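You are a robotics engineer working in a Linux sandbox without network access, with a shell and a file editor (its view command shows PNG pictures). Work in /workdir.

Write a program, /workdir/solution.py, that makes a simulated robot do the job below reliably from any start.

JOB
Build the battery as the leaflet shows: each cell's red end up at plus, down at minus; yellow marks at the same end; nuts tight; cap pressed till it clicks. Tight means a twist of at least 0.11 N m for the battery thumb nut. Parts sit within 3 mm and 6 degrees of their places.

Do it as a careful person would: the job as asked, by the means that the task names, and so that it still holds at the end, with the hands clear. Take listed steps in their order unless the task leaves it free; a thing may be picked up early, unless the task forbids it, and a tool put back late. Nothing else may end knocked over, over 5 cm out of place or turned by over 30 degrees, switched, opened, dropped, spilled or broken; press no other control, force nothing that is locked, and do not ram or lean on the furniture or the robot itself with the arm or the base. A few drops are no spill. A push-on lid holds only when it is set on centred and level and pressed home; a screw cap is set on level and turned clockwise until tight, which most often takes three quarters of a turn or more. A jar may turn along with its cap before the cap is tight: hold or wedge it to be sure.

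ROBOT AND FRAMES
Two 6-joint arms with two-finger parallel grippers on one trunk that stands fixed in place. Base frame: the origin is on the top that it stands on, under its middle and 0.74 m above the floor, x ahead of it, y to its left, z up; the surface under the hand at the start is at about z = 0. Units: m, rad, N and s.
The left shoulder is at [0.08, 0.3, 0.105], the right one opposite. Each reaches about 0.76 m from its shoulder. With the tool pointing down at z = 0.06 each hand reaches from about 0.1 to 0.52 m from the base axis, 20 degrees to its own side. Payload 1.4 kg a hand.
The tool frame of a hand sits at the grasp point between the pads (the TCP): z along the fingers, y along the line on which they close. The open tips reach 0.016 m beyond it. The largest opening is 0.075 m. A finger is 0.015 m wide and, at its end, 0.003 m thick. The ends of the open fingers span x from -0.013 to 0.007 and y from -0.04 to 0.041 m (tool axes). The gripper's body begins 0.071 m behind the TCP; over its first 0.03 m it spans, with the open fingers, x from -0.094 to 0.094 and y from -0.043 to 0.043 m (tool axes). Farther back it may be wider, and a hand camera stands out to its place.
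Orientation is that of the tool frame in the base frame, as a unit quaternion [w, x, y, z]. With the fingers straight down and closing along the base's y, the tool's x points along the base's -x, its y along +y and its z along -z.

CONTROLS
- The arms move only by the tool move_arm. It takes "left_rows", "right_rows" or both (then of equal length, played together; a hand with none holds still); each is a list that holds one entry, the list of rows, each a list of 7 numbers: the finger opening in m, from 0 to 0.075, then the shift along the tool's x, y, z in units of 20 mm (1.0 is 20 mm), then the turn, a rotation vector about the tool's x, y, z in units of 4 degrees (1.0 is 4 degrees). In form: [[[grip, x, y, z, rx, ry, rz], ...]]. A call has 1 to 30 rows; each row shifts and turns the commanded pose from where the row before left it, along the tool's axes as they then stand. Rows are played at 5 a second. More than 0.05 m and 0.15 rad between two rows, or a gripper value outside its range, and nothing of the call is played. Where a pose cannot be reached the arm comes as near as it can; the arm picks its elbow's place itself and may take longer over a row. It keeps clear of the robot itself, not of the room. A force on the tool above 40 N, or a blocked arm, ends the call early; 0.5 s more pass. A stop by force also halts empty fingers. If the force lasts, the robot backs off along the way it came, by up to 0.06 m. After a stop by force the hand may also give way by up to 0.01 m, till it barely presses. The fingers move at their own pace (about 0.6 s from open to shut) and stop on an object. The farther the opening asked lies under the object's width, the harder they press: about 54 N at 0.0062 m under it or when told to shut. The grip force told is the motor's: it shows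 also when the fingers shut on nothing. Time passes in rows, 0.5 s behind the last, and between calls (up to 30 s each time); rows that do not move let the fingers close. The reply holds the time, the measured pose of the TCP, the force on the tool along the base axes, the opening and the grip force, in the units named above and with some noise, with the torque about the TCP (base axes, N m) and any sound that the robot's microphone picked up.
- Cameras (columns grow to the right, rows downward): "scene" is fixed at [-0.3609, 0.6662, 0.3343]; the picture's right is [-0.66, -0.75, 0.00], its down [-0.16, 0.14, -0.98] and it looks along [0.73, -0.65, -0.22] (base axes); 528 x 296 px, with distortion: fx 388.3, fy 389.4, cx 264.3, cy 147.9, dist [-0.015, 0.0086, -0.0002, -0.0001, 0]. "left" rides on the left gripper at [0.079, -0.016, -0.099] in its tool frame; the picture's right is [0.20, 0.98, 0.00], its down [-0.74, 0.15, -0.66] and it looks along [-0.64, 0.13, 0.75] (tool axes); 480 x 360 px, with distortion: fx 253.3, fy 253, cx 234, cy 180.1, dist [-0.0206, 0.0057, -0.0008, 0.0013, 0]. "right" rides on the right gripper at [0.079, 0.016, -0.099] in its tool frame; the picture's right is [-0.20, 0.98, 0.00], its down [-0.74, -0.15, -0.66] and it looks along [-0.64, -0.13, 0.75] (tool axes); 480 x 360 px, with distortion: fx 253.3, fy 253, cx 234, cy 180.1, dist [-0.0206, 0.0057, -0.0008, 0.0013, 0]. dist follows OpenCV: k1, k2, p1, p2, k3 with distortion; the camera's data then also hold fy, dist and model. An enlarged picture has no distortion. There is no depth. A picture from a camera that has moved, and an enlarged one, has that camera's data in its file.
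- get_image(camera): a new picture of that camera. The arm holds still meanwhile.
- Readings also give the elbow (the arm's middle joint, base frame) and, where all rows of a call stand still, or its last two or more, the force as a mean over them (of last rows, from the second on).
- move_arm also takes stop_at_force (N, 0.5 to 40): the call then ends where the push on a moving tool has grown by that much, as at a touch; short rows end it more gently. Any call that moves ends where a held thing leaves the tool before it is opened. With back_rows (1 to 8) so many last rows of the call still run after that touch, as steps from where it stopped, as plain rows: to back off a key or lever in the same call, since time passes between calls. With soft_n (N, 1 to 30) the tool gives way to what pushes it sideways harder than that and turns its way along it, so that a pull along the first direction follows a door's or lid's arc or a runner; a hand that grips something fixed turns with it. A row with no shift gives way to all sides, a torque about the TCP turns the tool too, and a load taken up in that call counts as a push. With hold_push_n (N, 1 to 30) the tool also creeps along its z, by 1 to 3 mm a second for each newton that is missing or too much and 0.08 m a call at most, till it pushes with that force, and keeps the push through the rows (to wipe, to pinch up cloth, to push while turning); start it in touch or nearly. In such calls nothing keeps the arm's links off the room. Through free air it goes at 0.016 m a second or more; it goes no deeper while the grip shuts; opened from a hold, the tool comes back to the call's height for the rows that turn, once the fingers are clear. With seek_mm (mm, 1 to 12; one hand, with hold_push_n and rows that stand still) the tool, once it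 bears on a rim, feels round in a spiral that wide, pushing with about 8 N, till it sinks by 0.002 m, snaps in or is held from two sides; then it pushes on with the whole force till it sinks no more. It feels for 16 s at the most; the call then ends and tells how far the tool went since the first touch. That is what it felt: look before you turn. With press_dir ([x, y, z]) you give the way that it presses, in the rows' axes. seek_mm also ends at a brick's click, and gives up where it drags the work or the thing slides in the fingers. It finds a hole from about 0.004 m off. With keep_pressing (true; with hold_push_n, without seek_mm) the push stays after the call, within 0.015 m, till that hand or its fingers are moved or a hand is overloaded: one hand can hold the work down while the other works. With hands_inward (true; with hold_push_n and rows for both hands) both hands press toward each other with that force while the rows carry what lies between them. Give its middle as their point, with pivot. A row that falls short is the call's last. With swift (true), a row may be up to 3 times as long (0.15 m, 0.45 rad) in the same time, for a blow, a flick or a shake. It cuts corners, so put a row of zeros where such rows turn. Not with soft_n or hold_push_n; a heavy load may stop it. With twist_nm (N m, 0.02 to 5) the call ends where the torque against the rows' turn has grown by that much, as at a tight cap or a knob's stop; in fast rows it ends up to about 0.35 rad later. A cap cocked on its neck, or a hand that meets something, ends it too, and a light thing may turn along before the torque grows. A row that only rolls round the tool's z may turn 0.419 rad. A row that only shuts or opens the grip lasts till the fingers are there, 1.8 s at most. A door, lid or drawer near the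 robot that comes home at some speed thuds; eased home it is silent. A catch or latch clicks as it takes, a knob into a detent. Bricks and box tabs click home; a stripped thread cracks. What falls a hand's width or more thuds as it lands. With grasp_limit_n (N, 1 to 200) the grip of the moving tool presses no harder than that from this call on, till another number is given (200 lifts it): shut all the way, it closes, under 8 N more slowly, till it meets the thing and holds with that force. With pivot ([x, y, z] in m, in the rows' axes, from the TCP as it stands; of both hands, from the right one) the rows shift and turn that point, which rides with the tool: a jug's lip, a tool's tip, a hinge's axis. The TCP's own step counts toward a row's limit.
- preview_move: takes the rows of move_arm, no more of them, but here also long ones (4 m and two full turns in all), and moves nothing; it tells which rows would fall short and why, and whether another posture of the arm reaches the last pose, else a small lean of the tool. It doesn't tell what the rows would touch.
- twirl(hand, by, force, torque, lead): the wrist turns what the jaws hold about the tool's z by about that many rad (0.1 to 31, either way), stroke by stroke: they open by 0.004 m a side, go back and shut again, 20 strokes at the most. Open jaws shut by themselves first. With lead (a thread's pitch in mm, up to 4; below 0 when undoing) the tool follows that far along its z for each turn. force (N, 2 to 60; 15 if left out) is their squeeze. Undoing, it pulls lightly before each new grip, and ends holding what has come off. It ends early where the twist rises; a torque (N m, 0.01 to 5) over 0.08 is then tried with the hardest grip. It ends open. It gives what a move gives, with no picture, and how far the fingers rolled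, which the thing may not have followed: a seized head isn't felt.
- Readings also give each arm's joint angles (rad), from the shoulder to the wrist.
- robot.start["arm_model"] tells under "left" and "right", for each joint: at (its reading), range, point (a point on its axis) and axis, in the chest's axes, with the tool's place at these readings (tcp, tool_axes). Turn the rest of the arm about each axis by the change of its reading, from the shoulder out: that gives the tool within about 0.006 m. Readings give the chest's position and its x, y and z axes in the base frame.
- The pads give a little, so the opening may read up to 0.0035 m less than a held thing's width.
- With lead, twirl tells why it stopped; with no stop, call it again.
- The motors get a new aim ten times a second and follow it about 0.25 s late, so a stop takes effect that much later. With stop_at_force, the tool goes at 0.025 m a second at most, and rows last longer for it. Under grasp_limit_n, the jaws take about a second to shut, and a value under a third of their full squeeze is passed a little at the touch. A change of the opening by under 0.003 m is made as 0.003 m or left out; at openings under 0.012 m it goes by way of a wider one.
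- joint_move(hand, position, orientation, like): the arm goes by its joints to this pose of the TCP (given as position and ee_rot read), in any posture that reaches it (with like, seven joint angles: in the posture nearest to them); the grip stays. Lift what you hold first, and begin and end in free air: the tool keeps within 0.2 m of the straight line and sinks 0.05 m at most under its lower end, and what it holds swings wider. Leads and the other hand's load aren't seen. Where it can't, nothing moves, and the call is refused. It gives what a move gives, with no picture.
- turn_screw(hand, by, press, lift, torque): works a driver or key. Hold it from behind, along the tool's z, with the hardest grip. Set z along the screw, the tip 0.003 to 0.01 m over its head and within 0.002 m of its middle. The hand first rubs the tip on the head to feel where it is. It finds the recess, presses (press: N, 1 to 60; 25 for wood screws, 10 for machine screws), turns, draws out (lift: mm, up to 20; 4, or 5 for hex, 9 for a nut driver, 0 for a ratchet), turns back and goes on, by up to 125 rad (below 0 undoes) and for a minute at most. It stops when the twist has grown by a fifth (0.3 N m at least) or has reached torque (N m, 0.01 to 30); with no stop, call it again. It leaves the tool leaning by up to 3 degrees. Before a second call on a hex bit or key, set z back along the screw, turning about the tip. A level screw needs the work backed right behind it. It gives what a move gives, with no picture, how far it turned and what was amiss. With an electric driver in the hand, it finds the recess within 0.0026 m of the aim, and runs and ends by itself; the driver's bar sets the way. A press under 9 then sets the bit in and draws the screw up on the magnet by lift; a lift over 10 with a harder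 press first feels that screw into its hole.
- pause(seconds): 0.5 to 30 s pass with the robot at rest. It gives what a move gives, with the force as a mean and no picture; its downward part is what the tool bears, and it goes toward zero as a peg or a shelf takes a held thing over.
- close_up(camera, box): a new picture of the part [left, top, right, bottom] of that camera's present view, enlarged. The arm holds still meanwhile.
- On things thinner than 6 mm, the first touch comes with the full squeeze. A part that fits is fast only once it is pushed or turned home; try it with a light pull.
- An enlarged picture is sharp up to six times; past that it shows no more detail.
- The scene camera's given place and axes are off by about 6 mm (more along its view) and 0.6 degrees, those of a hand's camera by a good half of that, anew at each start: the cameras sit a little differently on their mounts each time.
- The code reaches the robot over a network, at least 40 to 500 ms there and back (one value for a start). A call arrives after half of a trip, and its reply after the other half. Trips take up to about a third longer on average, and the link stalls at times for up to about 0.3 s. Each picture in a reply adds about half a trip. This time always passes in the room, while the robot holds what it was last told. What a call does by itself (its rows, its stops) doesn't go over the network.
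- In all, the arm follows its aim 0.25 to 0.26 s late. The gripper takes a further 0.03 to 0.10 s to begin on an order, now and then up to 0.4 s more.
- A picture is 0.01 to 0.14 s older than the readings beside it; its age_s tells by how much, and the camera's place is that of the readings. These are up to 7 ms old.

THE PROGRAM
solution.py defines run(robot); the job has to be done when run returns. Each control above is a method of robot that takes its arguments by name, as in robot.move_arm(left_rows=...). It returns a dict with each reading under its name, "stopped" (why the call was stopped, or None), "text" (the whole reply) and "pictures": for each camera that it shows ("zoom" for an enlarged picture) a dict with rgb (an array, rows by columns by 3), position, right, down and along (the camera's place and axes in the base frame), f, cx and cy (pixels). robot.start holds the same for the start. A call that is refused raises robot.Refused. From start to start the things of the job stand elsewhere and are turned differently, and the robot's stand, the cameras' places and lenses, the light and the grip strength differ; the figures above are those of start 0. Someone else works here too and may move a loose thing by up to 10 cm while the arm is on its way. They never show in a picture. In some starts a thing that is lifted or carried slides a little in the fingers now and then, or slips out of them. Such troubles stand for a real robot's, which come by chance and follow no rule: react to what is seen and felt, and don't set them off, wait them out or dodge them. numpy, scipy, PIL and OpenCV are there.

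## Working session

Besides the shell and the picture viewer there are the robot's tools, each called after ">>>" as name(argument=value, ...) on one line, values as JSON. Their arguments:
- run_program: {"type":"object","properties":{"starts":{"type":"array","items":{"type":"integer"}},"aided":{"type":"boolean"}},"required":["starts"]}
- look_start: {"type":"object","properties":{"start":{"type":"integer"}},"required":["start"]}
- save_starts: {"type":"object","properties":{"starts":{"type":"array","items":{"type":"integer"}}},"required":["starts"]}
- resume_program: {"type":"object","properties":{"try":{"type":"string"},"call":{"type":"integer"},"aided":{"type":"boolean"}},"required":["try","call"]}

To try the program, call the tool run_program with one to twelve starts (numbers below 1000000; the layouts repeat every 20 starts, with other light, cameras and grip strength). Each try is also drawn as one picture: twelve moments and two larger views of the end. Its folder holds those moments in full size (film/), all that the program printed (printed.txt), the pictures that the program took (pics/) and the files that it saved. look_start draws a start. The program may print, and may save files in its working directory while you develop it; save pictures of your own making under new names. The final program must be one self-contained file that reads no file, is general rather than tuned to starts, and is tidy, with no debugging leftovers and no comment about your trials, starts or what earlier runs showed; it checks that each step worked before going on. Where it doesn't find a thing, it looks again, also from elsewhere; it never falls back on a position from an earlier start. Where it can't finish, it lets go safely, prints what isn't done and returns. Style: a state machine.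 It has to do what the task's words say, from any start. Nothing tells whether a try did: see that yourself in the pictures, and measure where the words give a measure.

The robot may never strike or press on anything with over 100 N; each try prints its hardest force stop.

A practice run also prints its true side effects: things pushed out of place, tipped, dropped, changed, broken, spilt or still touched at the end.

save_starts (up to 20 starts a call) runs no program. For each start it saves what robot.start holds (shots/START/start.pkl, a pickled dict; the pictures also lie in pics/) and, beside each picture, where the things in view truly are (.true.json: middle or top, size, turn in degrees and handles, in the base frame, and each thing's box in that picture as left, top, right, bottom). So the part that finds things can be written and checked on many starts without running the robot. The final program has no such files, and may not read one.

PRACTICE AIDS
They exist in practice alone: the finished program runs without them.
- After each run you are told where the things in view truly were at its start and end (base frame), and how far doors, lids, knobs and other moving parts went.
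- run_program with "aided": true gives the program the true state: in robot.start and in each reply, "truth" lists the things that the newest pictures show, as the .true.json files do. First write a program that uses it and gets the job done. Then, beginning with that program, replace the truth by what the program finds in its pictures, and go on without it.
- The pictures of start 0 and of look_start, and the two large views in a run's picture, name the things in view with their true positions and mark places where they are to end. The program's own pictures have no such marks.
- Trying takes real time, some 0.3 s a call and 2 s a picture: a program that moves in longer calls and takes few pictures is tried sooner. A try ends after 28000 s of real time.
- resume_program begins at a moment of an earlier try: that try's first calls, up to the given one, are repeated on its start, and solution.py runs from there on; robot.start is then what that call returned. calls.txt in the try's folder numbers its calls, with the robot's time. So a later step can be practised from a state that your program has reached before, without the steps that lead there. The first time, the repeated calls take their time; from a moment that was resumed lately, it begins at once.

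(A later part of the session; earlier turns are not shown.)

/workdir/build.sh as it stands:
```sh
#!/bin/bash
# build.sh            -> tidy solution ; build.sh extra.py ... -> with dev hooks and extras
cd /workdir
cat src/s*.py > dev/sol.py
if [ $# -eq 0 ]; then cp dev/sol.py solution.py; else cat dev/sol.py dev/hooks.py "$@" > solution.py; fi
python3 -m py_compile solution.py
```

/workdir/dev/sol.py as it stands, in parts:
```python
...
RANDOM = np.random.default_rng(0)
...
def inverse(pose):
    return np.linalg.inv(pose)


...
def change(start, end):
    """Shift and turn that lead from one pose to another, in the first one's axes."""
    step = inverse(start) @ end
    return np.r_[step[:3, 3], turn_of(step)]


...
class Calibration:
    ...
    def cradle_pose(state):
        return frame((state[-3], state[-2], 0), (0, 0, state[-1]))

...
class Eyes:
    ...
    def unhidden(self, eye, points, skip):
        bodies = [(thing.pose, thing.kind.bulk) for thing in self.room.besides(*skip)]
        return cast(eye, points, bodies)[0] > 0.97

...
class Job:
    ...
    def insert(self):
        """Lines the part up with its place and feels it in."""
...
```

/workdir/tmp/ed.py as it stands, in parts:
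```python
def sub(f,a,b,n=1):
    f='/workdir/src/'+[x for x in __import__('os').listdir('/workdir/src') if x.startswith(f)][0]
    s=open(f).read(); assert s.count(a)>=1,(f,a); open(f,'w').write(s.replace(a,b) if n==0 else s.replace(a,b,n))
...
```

```bash
cd /workdir; cat src/s6_plan.py src/s7_hands.py
```

```text
# ---------------------------------------------------------------------------------------------
# Planning how to hold a thing, and where to set it down for a new hold

STEEPEST = 62 * DEG
BACK_OFF = 0.03
LIFT = 0.028
REGRASP_COST = 10
EASY_REACH = 0.385
USUAL_GAP, GRAZING = 1.2 * MM, -1.5 * MM
OFF_CENTRE = frame(np.outer((0, 3, -3), EX) * MM)


class Grips:
    """The ways to hold a kind of thing: tool poses in its frame, with their widths and costs.

    Each spot gives a height on the thing's z, the axis that the fingers close along, the side
    that the hand comes from, the width held and a cost.
    """

    def __init__(self, kind, *spots):
        rows = []
        for height, closing, side, width, cost in spots:
            hand = hand_spheres((width + 3) * MM)
            for angle in np.arange(-90, 91, 15) * DEG:
                z = -side * spin(angle, closing)[:3, 2]
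                for y in (closing, -closing):
                    for bite, extra in ((4.5 * MM, 0), (2 * MM, 1.5)):
                        pose = frame_of_axes(np.cross(y, z), y, z, height * MM * EZ - (TIP_Z - bite) * z)
                        if np.all(Thing(kind, frame()).distance(apply(pose, hand[:, :3])) > hand[:, 3]):
                            rows.append((pose, width * MM, cost + extra))
        self.poses, self.widths, self.costs = (np.array(column) for column in zip(*rows))
        self.spins = spin(np.arange(0, 360, 360 / (kind.symmetry or 24)) * DEG)


GRIPS = {kind: Grips(kind, *spots) for kind, spots in {
    CRADLE: [(28, EY, 1, 58, 0)],
    CELL: [(63.5, EY, 1, 21, 0), (6.5, EY, -1, 21, 0)],
    HOLDER: [(9, EY, 1, 58, 0)],
    COVER: [(8, EY, 1, 58, 0)],
    BAR: [(9.5, EY, 1, 11, 0), (9.5, EX, 1, 26, 1)],
    BLOCK: [(19, EX, 1, 8, 0), (19, EY, 1, 16, 1), (8, EX, 1, 16, 0.5), (8, EY, 1, 42, 1)],
    NUT: [(9, EY, 1, 17.4, 0), (12, EY, 1, 17.4, 3)],
    CAP: [(9, EX, 1, 14, 0), (9, EY, 1, 22, 0.5)]}.items()}


def backed_off(tool, distance=BACK_OFF):
    return tool @ frame(-distance * EZ)


def leaning(cell, side, count):
    """The motions by which a standing cell leans farther and farther to a side, on the edge of its foot."""
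    edge = cell.middle * (1, 1, 0) + TRAY_FLOOR * EZ + CELL.high[0] * side
    return frame(edge) @ spin(np.linspace(0, 52 * DEG, count), np.cross(EZ, side)) @ frame(-edge)


class Place:
    """Where a hand takes a thing or lets go of it.

    The thing gets there by the offsets, the last one first.  The hand may lean by up to the
    given angle there, and opens by one of the margins on each side.
    """

    def __init__(self, pose, cost=0.0, offsets=(LIFT * EZ,), steepest=STEEPEST, margins=(6 * MM, 3.5 * MM)):
        self.pose, self.cost, self.offsets, self.steepest, self.margins = pose, cost, offsets, steepest, margins


class Stance:
    """An arm's tool pose and opening at a place."""

    def __init__(self, place, arm, tool, width, margin):
        self.place, self.arm, self.tool, self.width = place, arm, tool, width
        self.opening = min(width + 2 * margin, FULL_GAP)


class Planner:
    """Searches the graph of places and holds for the way that takes a thing to its goal."""

    def __init__(self, room, eyes):
        self.room, self.eyes, self.arms = room, eyes, room.arms
        self.recent = []

    def relays(self, thing, target, count, rests=None):
        """Free places, well within the table, where the thing could be set down."""
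        near, wide = (cv2.blur(self.eyes.green, (size, size)) for size in (11, 35))
        reach = np.array([length(FLOOR_GRID - arm.foot) for arm in self.arms])
        good = (near > 0.3) & (wide > 0) & (reach.min(0) > 0.17) & (reach.min(0) < 0.42) & (FLOOR_GRID[..., 0] > 0.1)
        spots, odds = FLOOR_GRID[good], np.where(reach.max(0) < 0.45, 4.0, 1.0)[good]
        places = []
        for number, rest in enumerate((rests or thing.kind.rests) if len(spots) else []):
            chosen = spots[RANDOM.choice(len(spots), 4 * count, p=odds / odds.sum())]
            poses = frame(chosen) @ spin(RANDOM.uniform(0, 2 * math.pi, len(chosen))) @ rest
            gaps = self.room.clearance(apply(poses, thing.kind.hull), 0.0, [thing], floor=False)
            costs = REGRASP_COST + (number > 0) + 150 * np.maximum(0.03 - gaps, 0) + 5 * length(chosen - target)
            places += [Place(poses[k], costs[k]) for k in np.flatnonzero(gaps > 0.015)[:count]]
        return places

    def rate(self, arm, thing, place, tools, width, least):
        """The best of some tool poses at a place, and what its nearness to limits and things costs."""
        ways = [tools, backed_off(tools, BACK_OFF if place.steepest == STEEPEST else 0.01)]
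        ways += [shifted(tools, offset) for offset in place.offsets]
        joints, room, _ = arm.solve(np.concatenate(ways))
        poses, centres, radii = arm.spheres(joints)
        links = self.room.clearance(centres[:, 1:], radii[1:], [thing])
        body = self.room.robot_clearance(arm, poses, centres, radii, parked=True)
        room, links, body = (values.reshape(len(ways), -1).min(0) for values in (room, links, body))
        best = np.inf, None
        for number, margin in enumerate(place.margins):
            closing = np.vstack([hand_spheres(width + share * margin) for share in (0.4, 1.2)])
            hand = np.r_[hand_spheres(min(width + 2 * margin, FULL_GAP)), closing[closing[:, 2] > 7 * MM]]
            points = apply(poses, hand[:, :3])
            slack = 0.03 * np.maximum(length(hand[:, :3] - TIP_Z * EZ) - 0.02, 0)
            gaps = self.room.clearance(points, hand[:, 3] + slack, [thing]).reshape(len(ways), -1).min(0)
            costs = number + 0.7 * np.maximum(3 - gaps / MM, 0) + 0.15 * np.maximum(12 - room / DEG, 0)
            costs += 0.3 * length((joints[:len(tools)] - arm.home) * JOINT_WEIGHTS)
            costs += 0.5 * np.maximum(10 - body / MM, 0)
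            costs[(gaps < least) | (room < JOINT_MARGIN) | (links < 5 * MM) | (body < -0.03)] = np.inf
            if costs.min() < best[0]:
                best = costs.min(), Stance(place, arm, tools[costs.argmin()], width, margin)
        return best

    def search(self, thing, places, holder, regrasp=False, least=USUAL_GAP):
        """Stances along the cheapest way from the first place, or from the hand that holds it, to the last.

        A new hold keeps the hand at the least distance from other things.  Where that is less than
        is usual, the first hold may be off centre.
        """
        grips = GRIPS[thing.kind]
        holds = [(arm, k) for arm in self.arms for k in range(len(grips.poses))]
        poses, widths, prices = grips.poses, grips.widths, grips.costs
        if holder:
            holds.append((holder, len(poses)))
            poses, widths = np.r_[poses, [inverse(holder.hold)]], np.r_[widths, holder.width]
            prices = np.r_[prices, 0]
        nodes = {hold: len(places) + k for k, hold in enumerate(holds)}
        costs = np.full((len(places) + len(holds),) * 2, np.inf)
        turned = (grips.spins[:, None] @ poses).reshape(-1, 4, 4)
        candidates = {}
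        for number, place in enumerate(places):
            rise = place.pose[2, :3] @ turned[:, :3, :3]
            slant = np.abs(rise[:, 1])
            level = slant < max(0.14, slant.min() + 0.01, 0.6 * abs(math.sin(2 * lean(place.pose))))
            level |= (slant < 0.4) & (np.arange(len(turned)) % len(poses) == len(grips.poses))
            usable = np.flatnonzero(level & (-rise[:, 2] > math.cos(place.steepest)))
            if not len(usable):
                continue
            tools, grip = place.pose @ turned[usable], usable % len(poses)
            price = prices[grip] + 2 * (1 + rise[usable, 2]) + 3 * slant[usable] + place.cost / 2 + 0.5
            for arm in self.arms:
                near = arm.nominal_joints(inverse(arm.error(arm.home)) @ tools)[1] > -JOINT_MARGIN
                for k in np.unique(grip[near]):
                    if (arm, k) in nodes:
                        edge, own = (number, nodes[arm, k]), near & (grip == k)
                        costs[edge] = costs[edge[::-1]] = price[own].min()
                        shifts = OFF_CENTRE[:3 if least < USUAL_GAP and not (number or holder) else 1]
                        candidates[edge] = (arm, thing, place, (tools[own, None] @ shifts).reshape(-1, 4, 4),
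                                            widths[k], least if k < len(grips.poses) else GRAZING)
        if regrasp:
            costs[-1, len(places) - 1] = costs[len(places) - 1, -1] = np.inf
        start, stances = len(costs) - 1 if holder else 0, {}
        for _ in range(600):
            distances, previous = dijkstra(costs, indices=len(places) - 1, return_predecessors=True)
            if np.isinf(distances[start]):
                break
            path = [start]
            while path[-1] != len(places) - 1:
                path.append(previous[path[-1]])
            edges = [(min(pair), max(pair)) for pair in zip(path, path[1:])]
            if all(edge in stances for edge in edges):
                return [stances[edge] for edge in edges]
            for edge in set(edges) - set(stances):
                extra, stances[edge] = self.rate(*candidates[edge])
                costs[edge] = costs[edge[::-1]] = costs[edge] + extra
        return None

    def plan(self, thing, goal, regrasp=False):
        """Stances that take a thing to its goal, from where it lies or from the hand that holds it."""
        holder = next((arm for arm in self.arms if arm.held is thing), None)
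        first = [] if holder else [Place(thing.pose)]
        way = self.search(thing, first + [goal], holder, regrasp)
        if not way and self.recent:
            way = self.search(thing, first + self.recent + [goal], holder, regrasp)
        for count, least in ((30, USUAL_GAP), (100, USUAL_GAP), (60, 0.3 * MM), (60, GRAZING)):
            way = way or self.search(thing, first + self.relays(thing, goal.pose[:3, 3], count) + [goal],
                                     holder, regrasp, least)
        if not way:
            raise Setback(f'no way was found to bring the {thing.kind.name} to its place')
        self.recent = [stance.place for stance in way[1::2][:None if holder else -1]]
        return way

    def handier_place(self, cradle):
        """A free place close by from which one arm reaches both rods with ease, if it does not already."""
        moves = RANDOM.uniform(-1, 1, (400, 3)) * (np.arange(400) > 0)[:, None]
        poses = frame(moves * (0.035, 0.035, 0)) @ cradle.pose @ spin(moves[:, 2] * 15 * DEG)
        rods = apply(poses, np.outer((ROD_X, -ROD_X), EX) * MM)
        excess = np.min([length(rods - arm.foot).max(1) for arm in self.arms], axis=0) - EASY_REACH
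        gaps = self.room.clearance(apply(poses, CRADLE.hull), 0.0, [cradle], floor=False)
        costs = np.maximum(excess + 0.015, 0) + 3 * np.maximum(0.025 - gaps, 0) + 0.002 * length(moves)
        return Place(poses[costs.argmin()]) if excess[0] > 0 and costs.argmin() else None

    def stance_to_turn(self, thing):
        """The best stance with the fingers straight down on a round thing."""
        grips = GRIPS[thing.kind]
        straight = np.argmin(grips.costs + grips.poses[:, 2, 2])
        tools, width = thing.pose @ grips.spins @ grips.poses[straight], grips.widths[straight]
        place = Place(thing.pose, 0, (0.02 * EZ,), 0, (3 * MM,))
        _, stance = min((self.rate(arm, thing, place, tools, width, -1 * MM) for arm in self.arms),
                        key=lambda rated: rated[0])
        if not stance:
            raise Setback(f'the {thing.kind.name} is out of reach')
        return stance

    def stance_to_rock(self, cell):
        """A stance from which a cell can be leaned along the rim of its tray, and the side to lean it to."""
        grips, skip = GRIPS[CELL], [cell, *self.room.of_kind(CELL_TRAY)]
        tools = (cell.pose @ grips.spins[:, None] @ grips.poses[grips.costs == 0]).reshape(-1, 4, 4)
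        tools = tools[(tools[:, 2, 2] < -math.cos(35 * DEG)) & (tools[:, 2, 3] > cell.middle[2])]
        options = [(np.inf, None, None)]
        for side in np.outer((1, -1), self.room.rim_beside(cell)):
            leans = leaning(cell, side, 5)
            if self.room.clearance(apply(leans @ cell.pose, CELL.hull), 0.0, skip, floor=False).min() < 0:
                continue
            for arm in self.arms:
                joints, room, _ = arm.solve(leans[:, None] @ tools)
                free = room > JOINT_MARGIN
                if free.any():
                    free[free] = (self.room.arm_clearance(arm, joints[free], skip)[0] > 0.003).all(1)
                usable = tools[free.reshape(len(leans), -1).all(0)]
                if len(usable):
                    options.append((*self.rate(arm, cell, Place(cell.pose), usable, grips.widths[0], 0.0), side))
        _, stance, side = min(options, key=lambda option: option[0])
        if not stance:
            raise Setback('there is no room to rock the wedged cell')
        return stance, side

    def put_aside(self, arm):
        """A stance at which a hand can set down what it holds: on a face, or else as it hangs."""
        thing = arm.held
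        for rests in (thing.kind.rests, [thing.kind.resting(frame(turn=turn_of(thing.pose)))]):
            for place in sorted(self.relays(thing, arm.pose[:3, 3], 30, rests), key=lambda place: place.cost):
                way = self.search(thing, [place], arm)
                if way:
                    return way[0]
        raise Setback(f'no place was found to set down the {thing.kind.name}')


# ---------------------------------------------------------------------------------------------
# Taking things, setting them down and turning them

class Stroke:
    """A turn of the hand, under a push that keeps the work from turning along.

    It goes by legs of so many rows, each row by the pace, and ends where it meets the twist.
    The fingers take the nut higher than is usual by the rise.
    """

    def __init__(self, angle, pace=0.141, leg=30, push=0, twist=5, rise=0.0):
        self.angle, self.pace, self.leg, self.push, self.twist, self.rise = angle, pace, leg, push, twist, rise


WIND_BACK = Stroke(-4.2)
START = Stroke(4.2, twist=0.18)
RUN = Stroke(4.2, leg=5, push=20, twist=0.15)
BED = Stroke(2.2, 0.05, leg=7, push=30, twist=0.33, rise=-2 * MM)
CREEP = Stroke(1.4, 0.014, leg=12, push=25, twist=0.3, rise=3 * MM)
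IDLE_TWIST = 0.1
TURNED_ALONG = 6 * DEG
ROCKING_PUSH = 6
SLACK_GRIP, FULL_GRIP = 3, 200


class Hands:
    def __init__(self, room, eyes):
        self.room, self.eyes = room, eyes

    def go(self, arm, tool):
        (joints,), (room,), _ = arm.solve(tool)
        if room < 0:
            raise Setback(f'the {arm.side} arm cannot reach far enough')
        self.room.give_way_to(arm)
        self.room.travel(arm, joints)

    def grip(self, arm, thing, width, opening):
        arm.set_grip(0)
        if not width - 4.5 * MM < arm.gap < width + 2 * MM:
            self.let_go(arm, opening)
            raise Setback(f'the fingers missed the {thing.kind.name}')

    def seize(self, thing, stance):
        """Looks at a thing from just above, and grips it."""
        arm, planned = stance.arm, thing.pose
        arm.set_grip(stance.opening)
        self.go(arm, backed_off(stance.tool))
        self.eyes.track(arm, thing)
        tool = thing.kind.alike(thing.pose, planned) @ inverse(planned) @ stance.tool
        if np.any(np.abs(change(stance.tool, tool)) > spread(8, 8)):
            raise Setback(f'the {thing.kind.name} lies otherwise than was thought')
        arm.settle(backed_off(tool, 0.014), 2 * MM, 2)
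        arm.glide(backed_off(tool, 0.007))
        arm.steer(tool, 2.5 * MM, tool[:3, 2])
        self.grip(arm, thing, stance.width, stance.opening)
        arm.hold = arm.first_hold = inverse(arm.pose) @ thing.pose

    def lift(self, thing, stance):
        """Lifts a gripped thing and measures how it is held; gives False, and lets go, if its tray comes along."""
        arm, start = stance.arm, stance.arm.pose
        if self.room.rim_beside(thing) is not None:
            foot = thing.middle * (1, 1, 0) + 0.012 * EZ
            before = self.eyes.shoot(arm, around(foot, 0.04))
            arm.glide(shifted(start, 0.018 * EZ), 0.007)
            if self.eyes.ground_follows(before, thing, foot):
                arm.sink(arm.pose[2, 3] - start[2, 3], 4)
                self.let_go(arm, stance.opening)
                return False
        arm.held, arm.width = thing, stance.width
        arm.glide(shifted(start, (LIFT + 2 * MM) * EZ), 0.007)
        self.check_hold(arm)
        return True

    def rock(self, arm, cell, side):
        """Leans a gripped cell over on its edge, which raises its foot, and rights it at that height."""
        leans = leaning(cell, side, 13)
        joints = arm.solve(leans @ arm.pose)[0]
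        arm.shift_push(joints[0], 0, ROCKING_PUSH)
        arm.move(arm.rows_through(arm.pushing(joints, ROCKING_PUSH)))
        arm.shift_push(joints[-1], ROCKING_PUSH, 0)
        foot = apply(arm.pose @ arm.hold @ inverse(cell.pose), cell.middle * (1, 1, 0) + TRAY_FLOOR * EZ)
        righting = frame(foot + 3 * MM * EZ) @ frame(turn=-turn_of(leans)) @ frame(-foot)
        arm.move(arm.rows_through([arm.read_pose, *arm.solve(righting @ arm.pose)[2]]))
        cell.pose = arm.pose @ arm.hold

    def feel_hold(self, arm):
        """Makes sure that a thing is still held; if it has slipped out, it is to be searched for."""
        thing = arm.held
        arm.play(arm.still(3))
        if arm.gap < 3 * MM:
            arm.held = None
            self.room.things.remove(thing)
            raise Setback(f'the {thing.kind.name} has slipped out of the fingers')

    def check_hold(self, arm):
        self.feel_hold(arm)
        self.eyes.measure_hold(arm)

    def let_go(self, arm, opening, distance=BACK_OFF):
        """Opens in two stages, so that a round thing comes to rest between the fingers, and backs off."""
        arm.ease()
        if arm.held and opening > arm.gap + 8 * MM:
            arm.set_grip(arm.gap + 4 * MM)
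            arm.play(arm.still(3))
        arm.held = None
        arm.set_grip(opening)
        arm.play(arm.still(3))
        arm.settle(backed_off(arm.pose, distance), 5 * MM, 2)

    def clear(self, arm):
        """Lifts a hand straight out of the work, with what it carries but nothing else."""
        if arm.grip == 0 and not arm.held:
            arm.set_grip(arm.gap + 0.008)
        if arm.held:
            self.feel_hold(arm)
        lowest = self.room.arm_clearance(arm, arm.joints)[1][0]
        if lowest < CLUTTER_TOP:
            arm.rise(CLUTTER_TOP + 0.01 - lowest)

    def set_down(self, stance):
        arm, thing = stance.arm, stance.arm.held
        self.go(arm, shifted(stance.tool, LIFT * EZ))
        self.check_hold(arm)
        place = thing.kind.alike(stance.place.pose, thing.pose)
        tool = place @ inverse(arm.hold)
        arm.settle(shifted(tool, 0.012 * EZ), 2 * MM, 2)
        arm.glide(shifted(tool, 0.005 * EZ))
        arm.sink(arm.pose[2, 3] - tool[2, 3], 4.5, beyond=4 * MM)
        place[:2, 3] += arm.pose[:2, 3] - tool[:2, 3]
        self.let_go(arm, stance.opening)
        thing.pose = place

    def lower(self, arm):
        """Sets what a hand may still hold straight down on the table."""
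        if arm.held:
            arm.sink(apply(arm.held.pose, arm.held.kind.hull)[:, 2].min(), 4.5, beyond=4 * MM)
            self.let_go(arm, FULL_GAP)

    def slide_down(self, arm, joints, push):
        """Pushes with a slack grip, so that the fingers slide down a nut and their tips bear on what is under it."""
        try:
            arm.set_grip(0, grasp_limit_n=SLACK_GRIP)
            arm.shift_push(joints, 0, push)
        finally:
            push_lost = arm.set_grip(0, grasp_limit_n=FULL_GRIP)
        if push_lost:
            arm.shift_push(joints, 0, push)

    def turn(self, arm, axis, stroke, build, most=np.inf):
        """Turns the hand clockwise round an upright axis, as far as it can go in a stroke.

        Gives the angle turned, and whether it met the twist or the build turned along.
        """
        start, stood = arm.pose, build[0].pose
        angle = min(stroke.angle, most)
        angles = np.linspace(0, angle, 1 + math.ceil(abs(angle) / stroke.pace))
        joints, room, _ = arm.solve(turned_about(axis, angles) @ start)
        free = (room > JOINT_MARGIN) & (self.room.arm_clearance(arm, joints, build)[0] > 0.004).all(1)
        count = np.argmin(np.r_[free[1:], False])
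        if not count and stroke is not WIND_BACK:
            raise Setback(f'the {arm.side} arm has no room to turn')
        commands = arm.pushing(joints, stroke.push)
        if stroke is BED:
            self.slide_down(arm, joints[0], stroke.push)
        else:
            arm.shift_push(joints[0], 0, stroke.push)
        done, stopped, resisted = 0, None, False
        while done < count and not resisted:
            first, done = done, min(done + stroke.leg, count)
            stopped = arm.play(arm.rows_through(commands[first:done + 1]), twist_nm=stroke.twist)
            resisted = bool(stopped) or arm.twist > stroke.twist + IDLE_TWIST
            if stroke in (BED, CREEP) or stroke is RUN and resisted:
                seen = self.eyes.follow_build(arm, build, axis, angles[done - first])
                resisted |= not seen or heading(inverse(build[0].pose) @ stood) > TURNED_ALONG
        if not stopped:
            arm.shift_push(joints[done], stroke.push, 0)
        arm.ease()
        if stopped and 'torque grew' not in stopped:
            raise Setback(f'the {arm.side} arm was {stopped}')
        half = angles[done] / 2
        return half - heading(spin(half) @ arm.pose @ inverse(start)), resisted
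```

```bash
cd /workdir; cat dev/hooks.py; cat dev/sb.sh dev/lg.sh dev/res.sh
```

```text
# ---- dev only
import pickle, time, os, sys, traceback, functools
np.set_printoptions(precision=4,suppress=True,linewidth=200)
LOGF=open('dev.txt','w'); T0=time.time(); REC=[None]
def say(*a): print(*a,file=LOGF,flush=True)
def r1(v,s=MM,d=1): return np.round(np.asarray(v)/s,d).tolist()
class Rec:
    def __init__(s,robot,n0=0): s.r=robot; s.log=[('start',{},robot.start)]; s.start=robot.start; s.Refused=robot.Refused; s.truth=None; s.n=n0; s.views=[]; REC[0]=s
    def __getattr__(s,n):
        if n.startswith('__'): raise AttributeError(n)
        def f(**k):
            s.n+=1
            try: r=getattr(s.r,n)(**k)
            except s.Refused as e:
                s.log.append((n,k,{'refused':str(e)})); say('  REFUSED',s.n,e); raise
            s.log.append((n,k,r)); s.truth=r.get('truth',s.truth)
            opts={a:b for a,b in k.items() if not a.endswith('_rows') and a not in('camera','box')}
            extra={a:b for a,b in r.items() if b and not a.startswith(('left','right','chest')) and a not in('t','pictures','truth','text')}
            if 'torque grew' in str(extra): extra={}
            if extra or (opts and list(opts) not in (['stop_at_force'],['twist_nm'])): say('   #%d'%s.n,n,opts,str(extra)[:330])
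            return r
        return f
    def save(s): pickle.dump(s.log,open('log.pkl','wb'))
KINDS={k.name:k for k in globals().copy().values() if isinstance(k,Kind)}
class Pk(pickle.Pickler):
    def persistent_id(s,o):
        if isinstance(o,Kind): return ('kind',o.name)
        if isinstance(o,Rec): return ('rec',)
        if isinstance(o,Step): return ('step',STEPS.index(o))
        if isinstance(o,View): return ('none',)
        if isinstance(o,type) and globals().get(o.__name__) is o: return ('class',o.__name__)
class Upk(pickle.Unpickler):
    def persistent_load(s,p): return KINDS[p[1]] if p[0]=='kind' else STEPS[p[1]] if p[0]=='step' else REC[0] if p[0]=='rec' else globals()[p[1]] if p[0]=='class' else None
def dump(o,f):
    with open(f,'wb') as h: Pk(h,protocol=4).dump(o)
def wrap(cls,name,before=None,after=None):
    f=getattr(cls,name)
    @functools.wraps(f)
    def g(*a,**k):
        if before: before(*a,**k)
        r=f(*a,**k)
        if after: after(r,*a,**k)
        return r
    setattr(cls,name,g)
def print(*a,**k):
    import builtins
    if 'file' not in k: say('  !!',*a)
    if 'file' in k or not str(a[0]).startswith('Setback') or LOUD: builtins.print(*a,**k)
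    else:
        SB.append(a[0])
        if len(SB)>=STOP[0] and len(set(SB[-STOP[0]:]))==1: builtins.print('ABORT',a[0]); raise Abort
class Abort(BaseException): pass
LOUD=0; SB=[]; STOP=[5]
def _state(name):
    def before(job):
        rec=REC[0]
        say('%s #%d t%.0f r%.0f'%(name,rec.n,job.link.reading['t'],time.time()-T0),job.step.name if 0<len(job.build)<=len(STEPS) and name in('choose_part',) else '')
        if name not in('survey',):
            os.makedirs('ck',exist_ok=True); rd=job.link.reading; job.link.reading=None; gr=job.eyes.green; job.eyes.green=(gr*100).astype(np.int8); tr=job.__dict__.pop('state',None)
            dump((job,name),'ck/%d.pkl'%rec.n); job.link.reading=rd; job.eyes.green=gr
            if tr: job.state=tr
    wrap(Job,name,before)
FITS=[]
wrap(Fit,'__init__',after=lambda r,f,*a,**k: FITS.append(f) or (len(FITS)>20 and FITS.pop(0)))
def _refit(r,eyes,view,things,pivot,*sp):
    f=FITS[-1]; say('   #%d refit %s %.2f n%d'%(REC[0].n,things[0].kind.name.split()[-1],r,f.count),r1(f.step[:3]),r1(f.step[3:6],DEG),'wide' if len(FITS)>1 and FITS[-2].things is things else '')
    REC[0].views.append((REC[0].n,things[0].kind.name,view.tool.copy(),view.pose.copy(),view.arm.gap,[(t.kind.name,t.pose.copy(),t in things) for t in eyes.room.things]))
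wrap(Eyes,'refit',after=_refit)
wrap(Planner,'plan',after=lambda w,p,t,g,**k: say('   plan',t.kind.name,' '.join('%s%.0f(%.0f,%.0f)'%(x.arm.side[0],180-lean(x.tool)/DEG,*x.place.pose[:2,3]*100) for x in w)))
wrap(Eyes,'search',after=lambda r,e,*a,**k: say('   stock',' '.join('%s(%.0f,%.0f,%.0f)%.2f'%(t.kind.name.split()[-1],*t.middle/MM,getattr(t,"merit",0)) for t in e.room.things),'lacking',[k.name for k in e.lacking()]))
RESUME=None
def run(robot):
    for n in [n for n,f in vars(Job).items() if n in STATES]: _state(n)
    rec=Rec(robot,RESUME[1] if RESUME else 0)
    try:
        if RESUME:
            import io,base64,zlib
            job,name=Upk(io.BytesIO(zlib.decompress(base64.b64decode(RESUME[2])))).load(); job.link.reading=robot.start; job.eyes.wide_views=[]; job.__dict__.setdefault('put_off',[]); job.__dict__.setdefault('bedded',set()); job.eyes.green=job.eyes.green.astype(np.float32)/100
            job.run(getattr(job,RESUME[0] or name))
        else: job=Job(rec); job.run()
    except Abort: pass
    except Exception: say(traceback.format_exc()); print('CRASH')
    finally: __import__('builtins').print(len(SB),'setbacks'); rec.save(); pickle.dump(rec.views,open('views.pkl','wb')); say('end #%d r%.0f'%(rec.n,time.time()-T0))
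STATES='prise survey place_cradle calibrate take_stock choose_part take carry insert recover tighten press check finish give_up release start_thread run_down bed_down gauge'.split()
def _sink(r,arm,*a,**k): say('   sink left',r1(r),'F',arm.link.reading[arm.side+'_contact_force'][2])
wrap(Arm,'sink',after=_sink)
def _fr0(arm,*a):
    SP[:]=[arm,arm.pose,[]]
def _fr1(r,arm,*a):
    say('   spiral',r,len(SP[2])-1,SP[2][:-1] if SPV else SP[2][-2]); SP[0]=None
SP=[None]*3; SPV=0
wrap(Arm,'feel_round',_fr0,_fr1)
wrap(Arm,'move',after=lambda r,arm,*a: SP[0] is arm and SP[2].append(r1(arm.pose[:3,3]-SP[1][:3,3])+[arm.link.reading[arm.side+'_contact_force'][2]]))
wrap(Eyes,'gauge_hold',before=lambda e,arm,d: say('   gauge',r1(d),'F',arm.link.reading[arm.side+'_contact_force'][2]))
def _stroke(r,h,arm,axis,stroke,*a):
    if stroke is not WIND_BACK: say('   ','creep' if stroke is CREEP else 'bed' if stroke is BED else 'run',round(r[0],2),'STOP' if r[1] else '')
wrap(Hands,'turn',after=_stroke)
def _hold(f,eyes,arm):
    say('   #%d hold %s %.2f n%d'%(REC[0].n,arm.held.kind.name.split()[-1],f.support,f.count),r1(f.step[:3]),r1(f.step[3:6],DEG),'' if f.things[0] is arm.held else 'slid')
    view=VIEW[0]; REC[0].views.append((REC[0].n,arm.held.kind.name,view.tool.copy(),view.pose.copy(),arm.gap,[(t.kind.name,t.pose.copy(),t is arm.held) for t in eyes.room.things]))
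wrap(Eyes,'measure_hold',after=_hold)
VIEW=[None]
wrap(Eyes,'shoot',after=lambda v,*a,**k: VIEW.__setitem__(0,v))
#!/bin/bash
# sb.sh RUN [before after chars]: context of setbacks
grep -v "refit cradle 0\.[5-9]\|refit cradle 1\|stock\|choose_part\|^recover" /workdir/runs/$1/dev.txt | grep -B${2:-3} -A${3:-1} "!! Setback\|Traceback" | cut -c1-130 | tr '\n' '|' | sed 's/  */ /g; s/ t[0-9]* r[0-9]* //g; s/Setback: //g' | cut -c1-${4:-3000}; echo
#!/bin/bash
# lg.sh RUN [chars] : compact log
grep -v "refit cradle 0\.[5-9]\|refit cradle 1\|stock" /workdir/runs/$1/dev.txt | cut -c1-150 | tr '\n' '|' | sed 's/choose_part[^|]*|//g; s/  */ /g; s/ t[0-9]* r[0-9]* //g' | tail -c ${2:-2500}; echo
#!/bin/bash
# res.sh RUN CALL STATE [extra files] : build a solution that resumes from a checkpoint
cd /workdir; run=$1; call=$2; st=$3; shift 3
python3 -c "
import base64,zlib
print('RESUME=',repr(('$st' if '$st'!='-' else None,$call,base64.b64encode(zlib.compress(open('runs/$run/ck/$call.pkl','rb').read())).decode())))" > tmp/resume.py
./build.sh tmp/resume.py "$@"
```

```bash
cd /workdir; grep -n "stock\|!!\|plan" runs/062_start109/dev.txt | cut -c1-420 | head -60; ls runs/062_start109
```

```text
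3:take_stock #72 t148 r772 
4:   stock cradle(332,60,48)0.83 tray(286,-187,5)0.00 tray(290,296,10)0.00 cell(266,297,39)0.77 cell(296,218,39)0.59 cell(237,215,39)0.66 cover(342,-135,9)0.83 block(305,-234,16)0.80 bar(374,-239,9)0.92 cap(378,-292,10)1.00 nut(288,-282,10)0.97 cell(230,325,39)0.69 holder(252,-137,12)0.90 cell(328,297,39)0.77 bar(122,-194,5)0.97 nut(187,-127,9)0.87 lacking ['cell']
13:   stock cradle(304,93,48)0.83 tray(286,-187,5)0.00 tray(290,296,10)0.00 cell(266,297,39)0.77 cell(296,218,39)0.59 cell(237,215,39)0.66 cover(342,-135,9)0.83 block(305,-234,16)0.80 bar(374,-239,9)0.92 cap(378,-292,10)1.00 nut(288,-282,10)0.97 cell(230,325,39)0.69 holder(252,-137,12)0.90 cell(328,297,39)0.77 bar(122,-194,5)0.97 nut(187,-127,9)0.87 lacking ['cell']
15:   plan cell l0(30,22) l0(30,8)
19:   plan cell l1(30,8)
31:   stock cradle(304,94,49)0.83 tray(286,-187,5)0.00 tray(290,296,10)0.00 cell(266,297,39)0.77 cell(295,86,40)0.59 cell(237,215,39)0.66 cover(342,-135,9)0.83 block(305,-234,16)0.80 bar(374,-239,9)0.92 cap(378,-292,10)1.00 nut(288,-282,10)0.97 cell(230,325,39)0.69 holder(252,-137,12)0.90 cell(328,297,39)0.77 bar(122,-194,5)0.97 nut(187,-127,9)0.87 cell(406,432,11)0.56 lacking []
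33:   plan cell l44(37,43) l45(37,14) l0(37,14) l0(31,10)
37:   plan cell l45(37,14) l0(37,14) l0(31,10)
41:   plan cell l0(37,14) l0(31,10)
45:   plan cell l1(31,10)
57:   plan cell r60(24,22) r30(18,4) l45(18,4) l45(18,10) l0(18,10) l0(31,7)
61:   plan cell r29(18,4) l45(18,4) l45(18,10) l0(18,10) l0(31,7)
65:   plan cell l45(18,4) l45(18,10) l0(18,10) l0(31,7)
67:  !! Setback: the cell is no longer where it was.
70:   stock cradle(304,93,49)0.83 tray(286,-187,5)0.00 tray(290,296,10)0.00 cell(266,297,39)0.77 cell(295,85,40)0.59 cover(342,-135,9)0.83 block(305,-234,16)0.80 bar(374,-239,9)0.92 cap(378,-292,10)1.00 nut(288,-282,10)0.97 cell(230,325,39)0.69 holder(252,-137,12)0.90 cell(328,297,39)0.77 bar(122,-194,5)0.97 nut(187,-127,9)0.87 cell(313,102,40)0.56 lacking ['cell']
72:   plan cell l45(33,30) l45(22,-3) r30(22,-3) r60(12,7) l0(12,7) l0(31,7)
76:   plan cell l45(22,-3) r30(22,-3) r60(12,7) l0(12,7) l0(31,7)
80:   plan cell r30(22,-3) r60(12,7) l0(12,7) l0(31,7)
84:   plan cell r60(12,7) l0(12,7) l0(31,7)
88:   plan cell l0(12,7) l0(31,7)
92:   plan cell l1(31,7)
103:   stock cradle(304,94,48)0.83 tray(286,-187,5)0.00 tray(290,296,10)0.00 cell(266,297,39)0.77 cell(295,86,39)0.59 cover(342,-135,9)0.83 block(305,-234,16)0.80 bar(374,-239,9)0.92 cap(378,-292,10)1.00 nut(288,-282,10)0.97 cell(230,325,39)0.69 holder(252,-137,12)0.90 cell(312,67,39)0.77 bar(122,-194,5)0.97 nut(187,-127,9)0.87 cell(313,103,39)0.56 cell(160,42,9)0.57 lacking []
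105:   plan cell l1(27,30) l0(33,8)
109:   plan cell l1(33,8)
122:   plan cell l29(13,5) l60(14,8) l0(14,8) l0(28,10)
126:   plan cell l60(14,8) l0(14,8) l0(28,10)
130:   plan cell l0(15,8) l0(28,10)
134:   plan cell l1(28,10)
146:   plan cell l1(23,33) l0(30,12)
150:   plan cell l1(30,12)
162:   plan top holder r0(25,-14) r0(14,8) l0(14,8) l0(30,9)
166:   plan top holder r0(14,8) l0(14,8) l0(30,9)
170:   plan top holder l0(14,8) l0(30,9)
174:   plan top holder l0(30,9)
186:   plan link bar r0(37,-24) r0(20,2) l0(20,2) l0(30,8)
190:   plan link bar r1(20,2) l0(20,2) l0(30,8)
194:   plan link bar l0(20,2) l0(30,8)
198:   plan link bar l1(30,8)
218:   plan link bar r30(12,-19) r30(24,-2) l0(24,-2) l1(32,9)
222:   plan link bar r30(24,-2) l0(24,-2) l1(32,9)
226:   plan link bar l0(25,-2) l1(32,9)
230:   plan link bar l1(32,9)
249:   plan terminal block r1(30,-23) r0(21,7) l0(21,7) l1(29,11)
253:   plan terminal block r1(21,7) l0(21,7) l1(29,11)
257:   plan terminal block l0(21,7) l1(29,11)
261:   plan terminal block l1(29,11)
278:   plan cover r0(34,-14) r0(14,5) l0(14,5) l1(30,9)
282:   plan cover r0(14,5) l0(14,5) l1(30,9)
286:   plan cover l0(14,5) l1(30,9)
290:   plan cover l0(30,9)
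301:   plan thumb nut l0(19,-13) l0(27,13)
305:   plan thumb nut l1(27,13)
344:   plan thumb nut r0(29,-28) r0(18,3) l0(18,3) l1(34,5)
348:   plan thumb nut r0(18,3) l0(18,3) l1(34,5)
352:   plan thumb nut l0(18,3) l1(34,5)
356:   plan thumb nut l0(34,5)
487:   plan dust cap r15(38,-29) r15(13,11) l0(13,11) l1(30,12)
491:   plan dust cap r14(13,11) l0(13,11) l1(30,12)
495:   plan dust cap l0(13,11) l1(30,12)
499:   plan dust cap l0(30,12)
calls.txt
ck
dev.txt
film
film.png
log.pkl
pics
printed.txt
solution.py
views.pkl
```

```bash
cd /workdir; awk 'length>120 {print FILENAME": "FNR": "$0}' src/*.py; cat tmp/ed.py
```

```text
src/s4_arm.py: 334:             return change(fit.pivot, view.pose @ inverse(camera) @ self.cradle_pose(state) @ inverse(fit.pose) @ fit.pivot)
src/s5_room.py: 113:         nodes = ends[0] + shares * (ends[1] - ends[0]) + RANDOM.normal(size=(400, 6)) * RANDOM.uniform(0.05, 0.5, (400, 1))
src/s5_room.py: 262:         _, arm, joints, _ = min(options, key=lambda option: option[0] + 8 * (~self.unhidden(option[3], points, skip)).mean())
def sub(f,a,b,n=1):
    f='/workdir/src/'+[x for x in __import__('os').listdir('/workdir/src') if x.startswith(f)][0]
    s=open(f).read(); assert s.count(a)>=1,(f,a); open(f,'w').write(s.replace(a,b) if n==0 else s.replace(a,b,n))
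def cut(f,a,b,new):
    """replace from a up to (not including) b"""
    f='/workdir/src/'+[x for x in __import__('os').listdir('/workdir/src') if x.startswith(f)][0]
    s=open(f).read(); i=s.index(a); j=s.index(b,i+1) if b else len(s); open(f,'w').write(s[:i]+new+s[j:])
```

```bash
cd /workdir; python3 - <<'E'
import sys; sys.path.insert(0,'tmp')
from ed import *
sub('s4',"""            return change(fit.pivot, view.pose @ inverse(camera) @ self.cradle_pose(state) @ inverse(fit.pose) @ fit.pivot)
""","""            expected = view.pose @ inverse(camera) @ self.cradle_pose(state)
            return change(fit.pivot, expected @ inverse(fit.pose) @ fit.pivot)
""")
sub('s5',"""        nodes = ends[0] + shares * (ends[1] - ends[0]) + RANDOM.normal(size=(400, 6)) * RANDOM.uniform(0.05, 0.5, (400, 1))
""","""        scatter = RANDOM.normal(size=(400, 6)) * RANDOM.uniform(0.05, 0.5, (400, 1))
        nodes = ends[0] + shares * (ends[1] - ends[0]) + scatter
""")
sub('s5',"""        _, arm, joints, _ = min(options, key=lambda option: option[0] + 8 * (~self.unhidden(option[3], points, skip)).mean())
""","""        _, arm, joints, _ = min(options,
                                key=lambda option: option[0] - 8 * self.unhidden(option[3], points, skip).mean())
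""")
E
./build.sh /dev/null; python3 -m pyflakes dev/sol.py 2>&1 | head
```

```text
python3.13: No module named pyflakes
```

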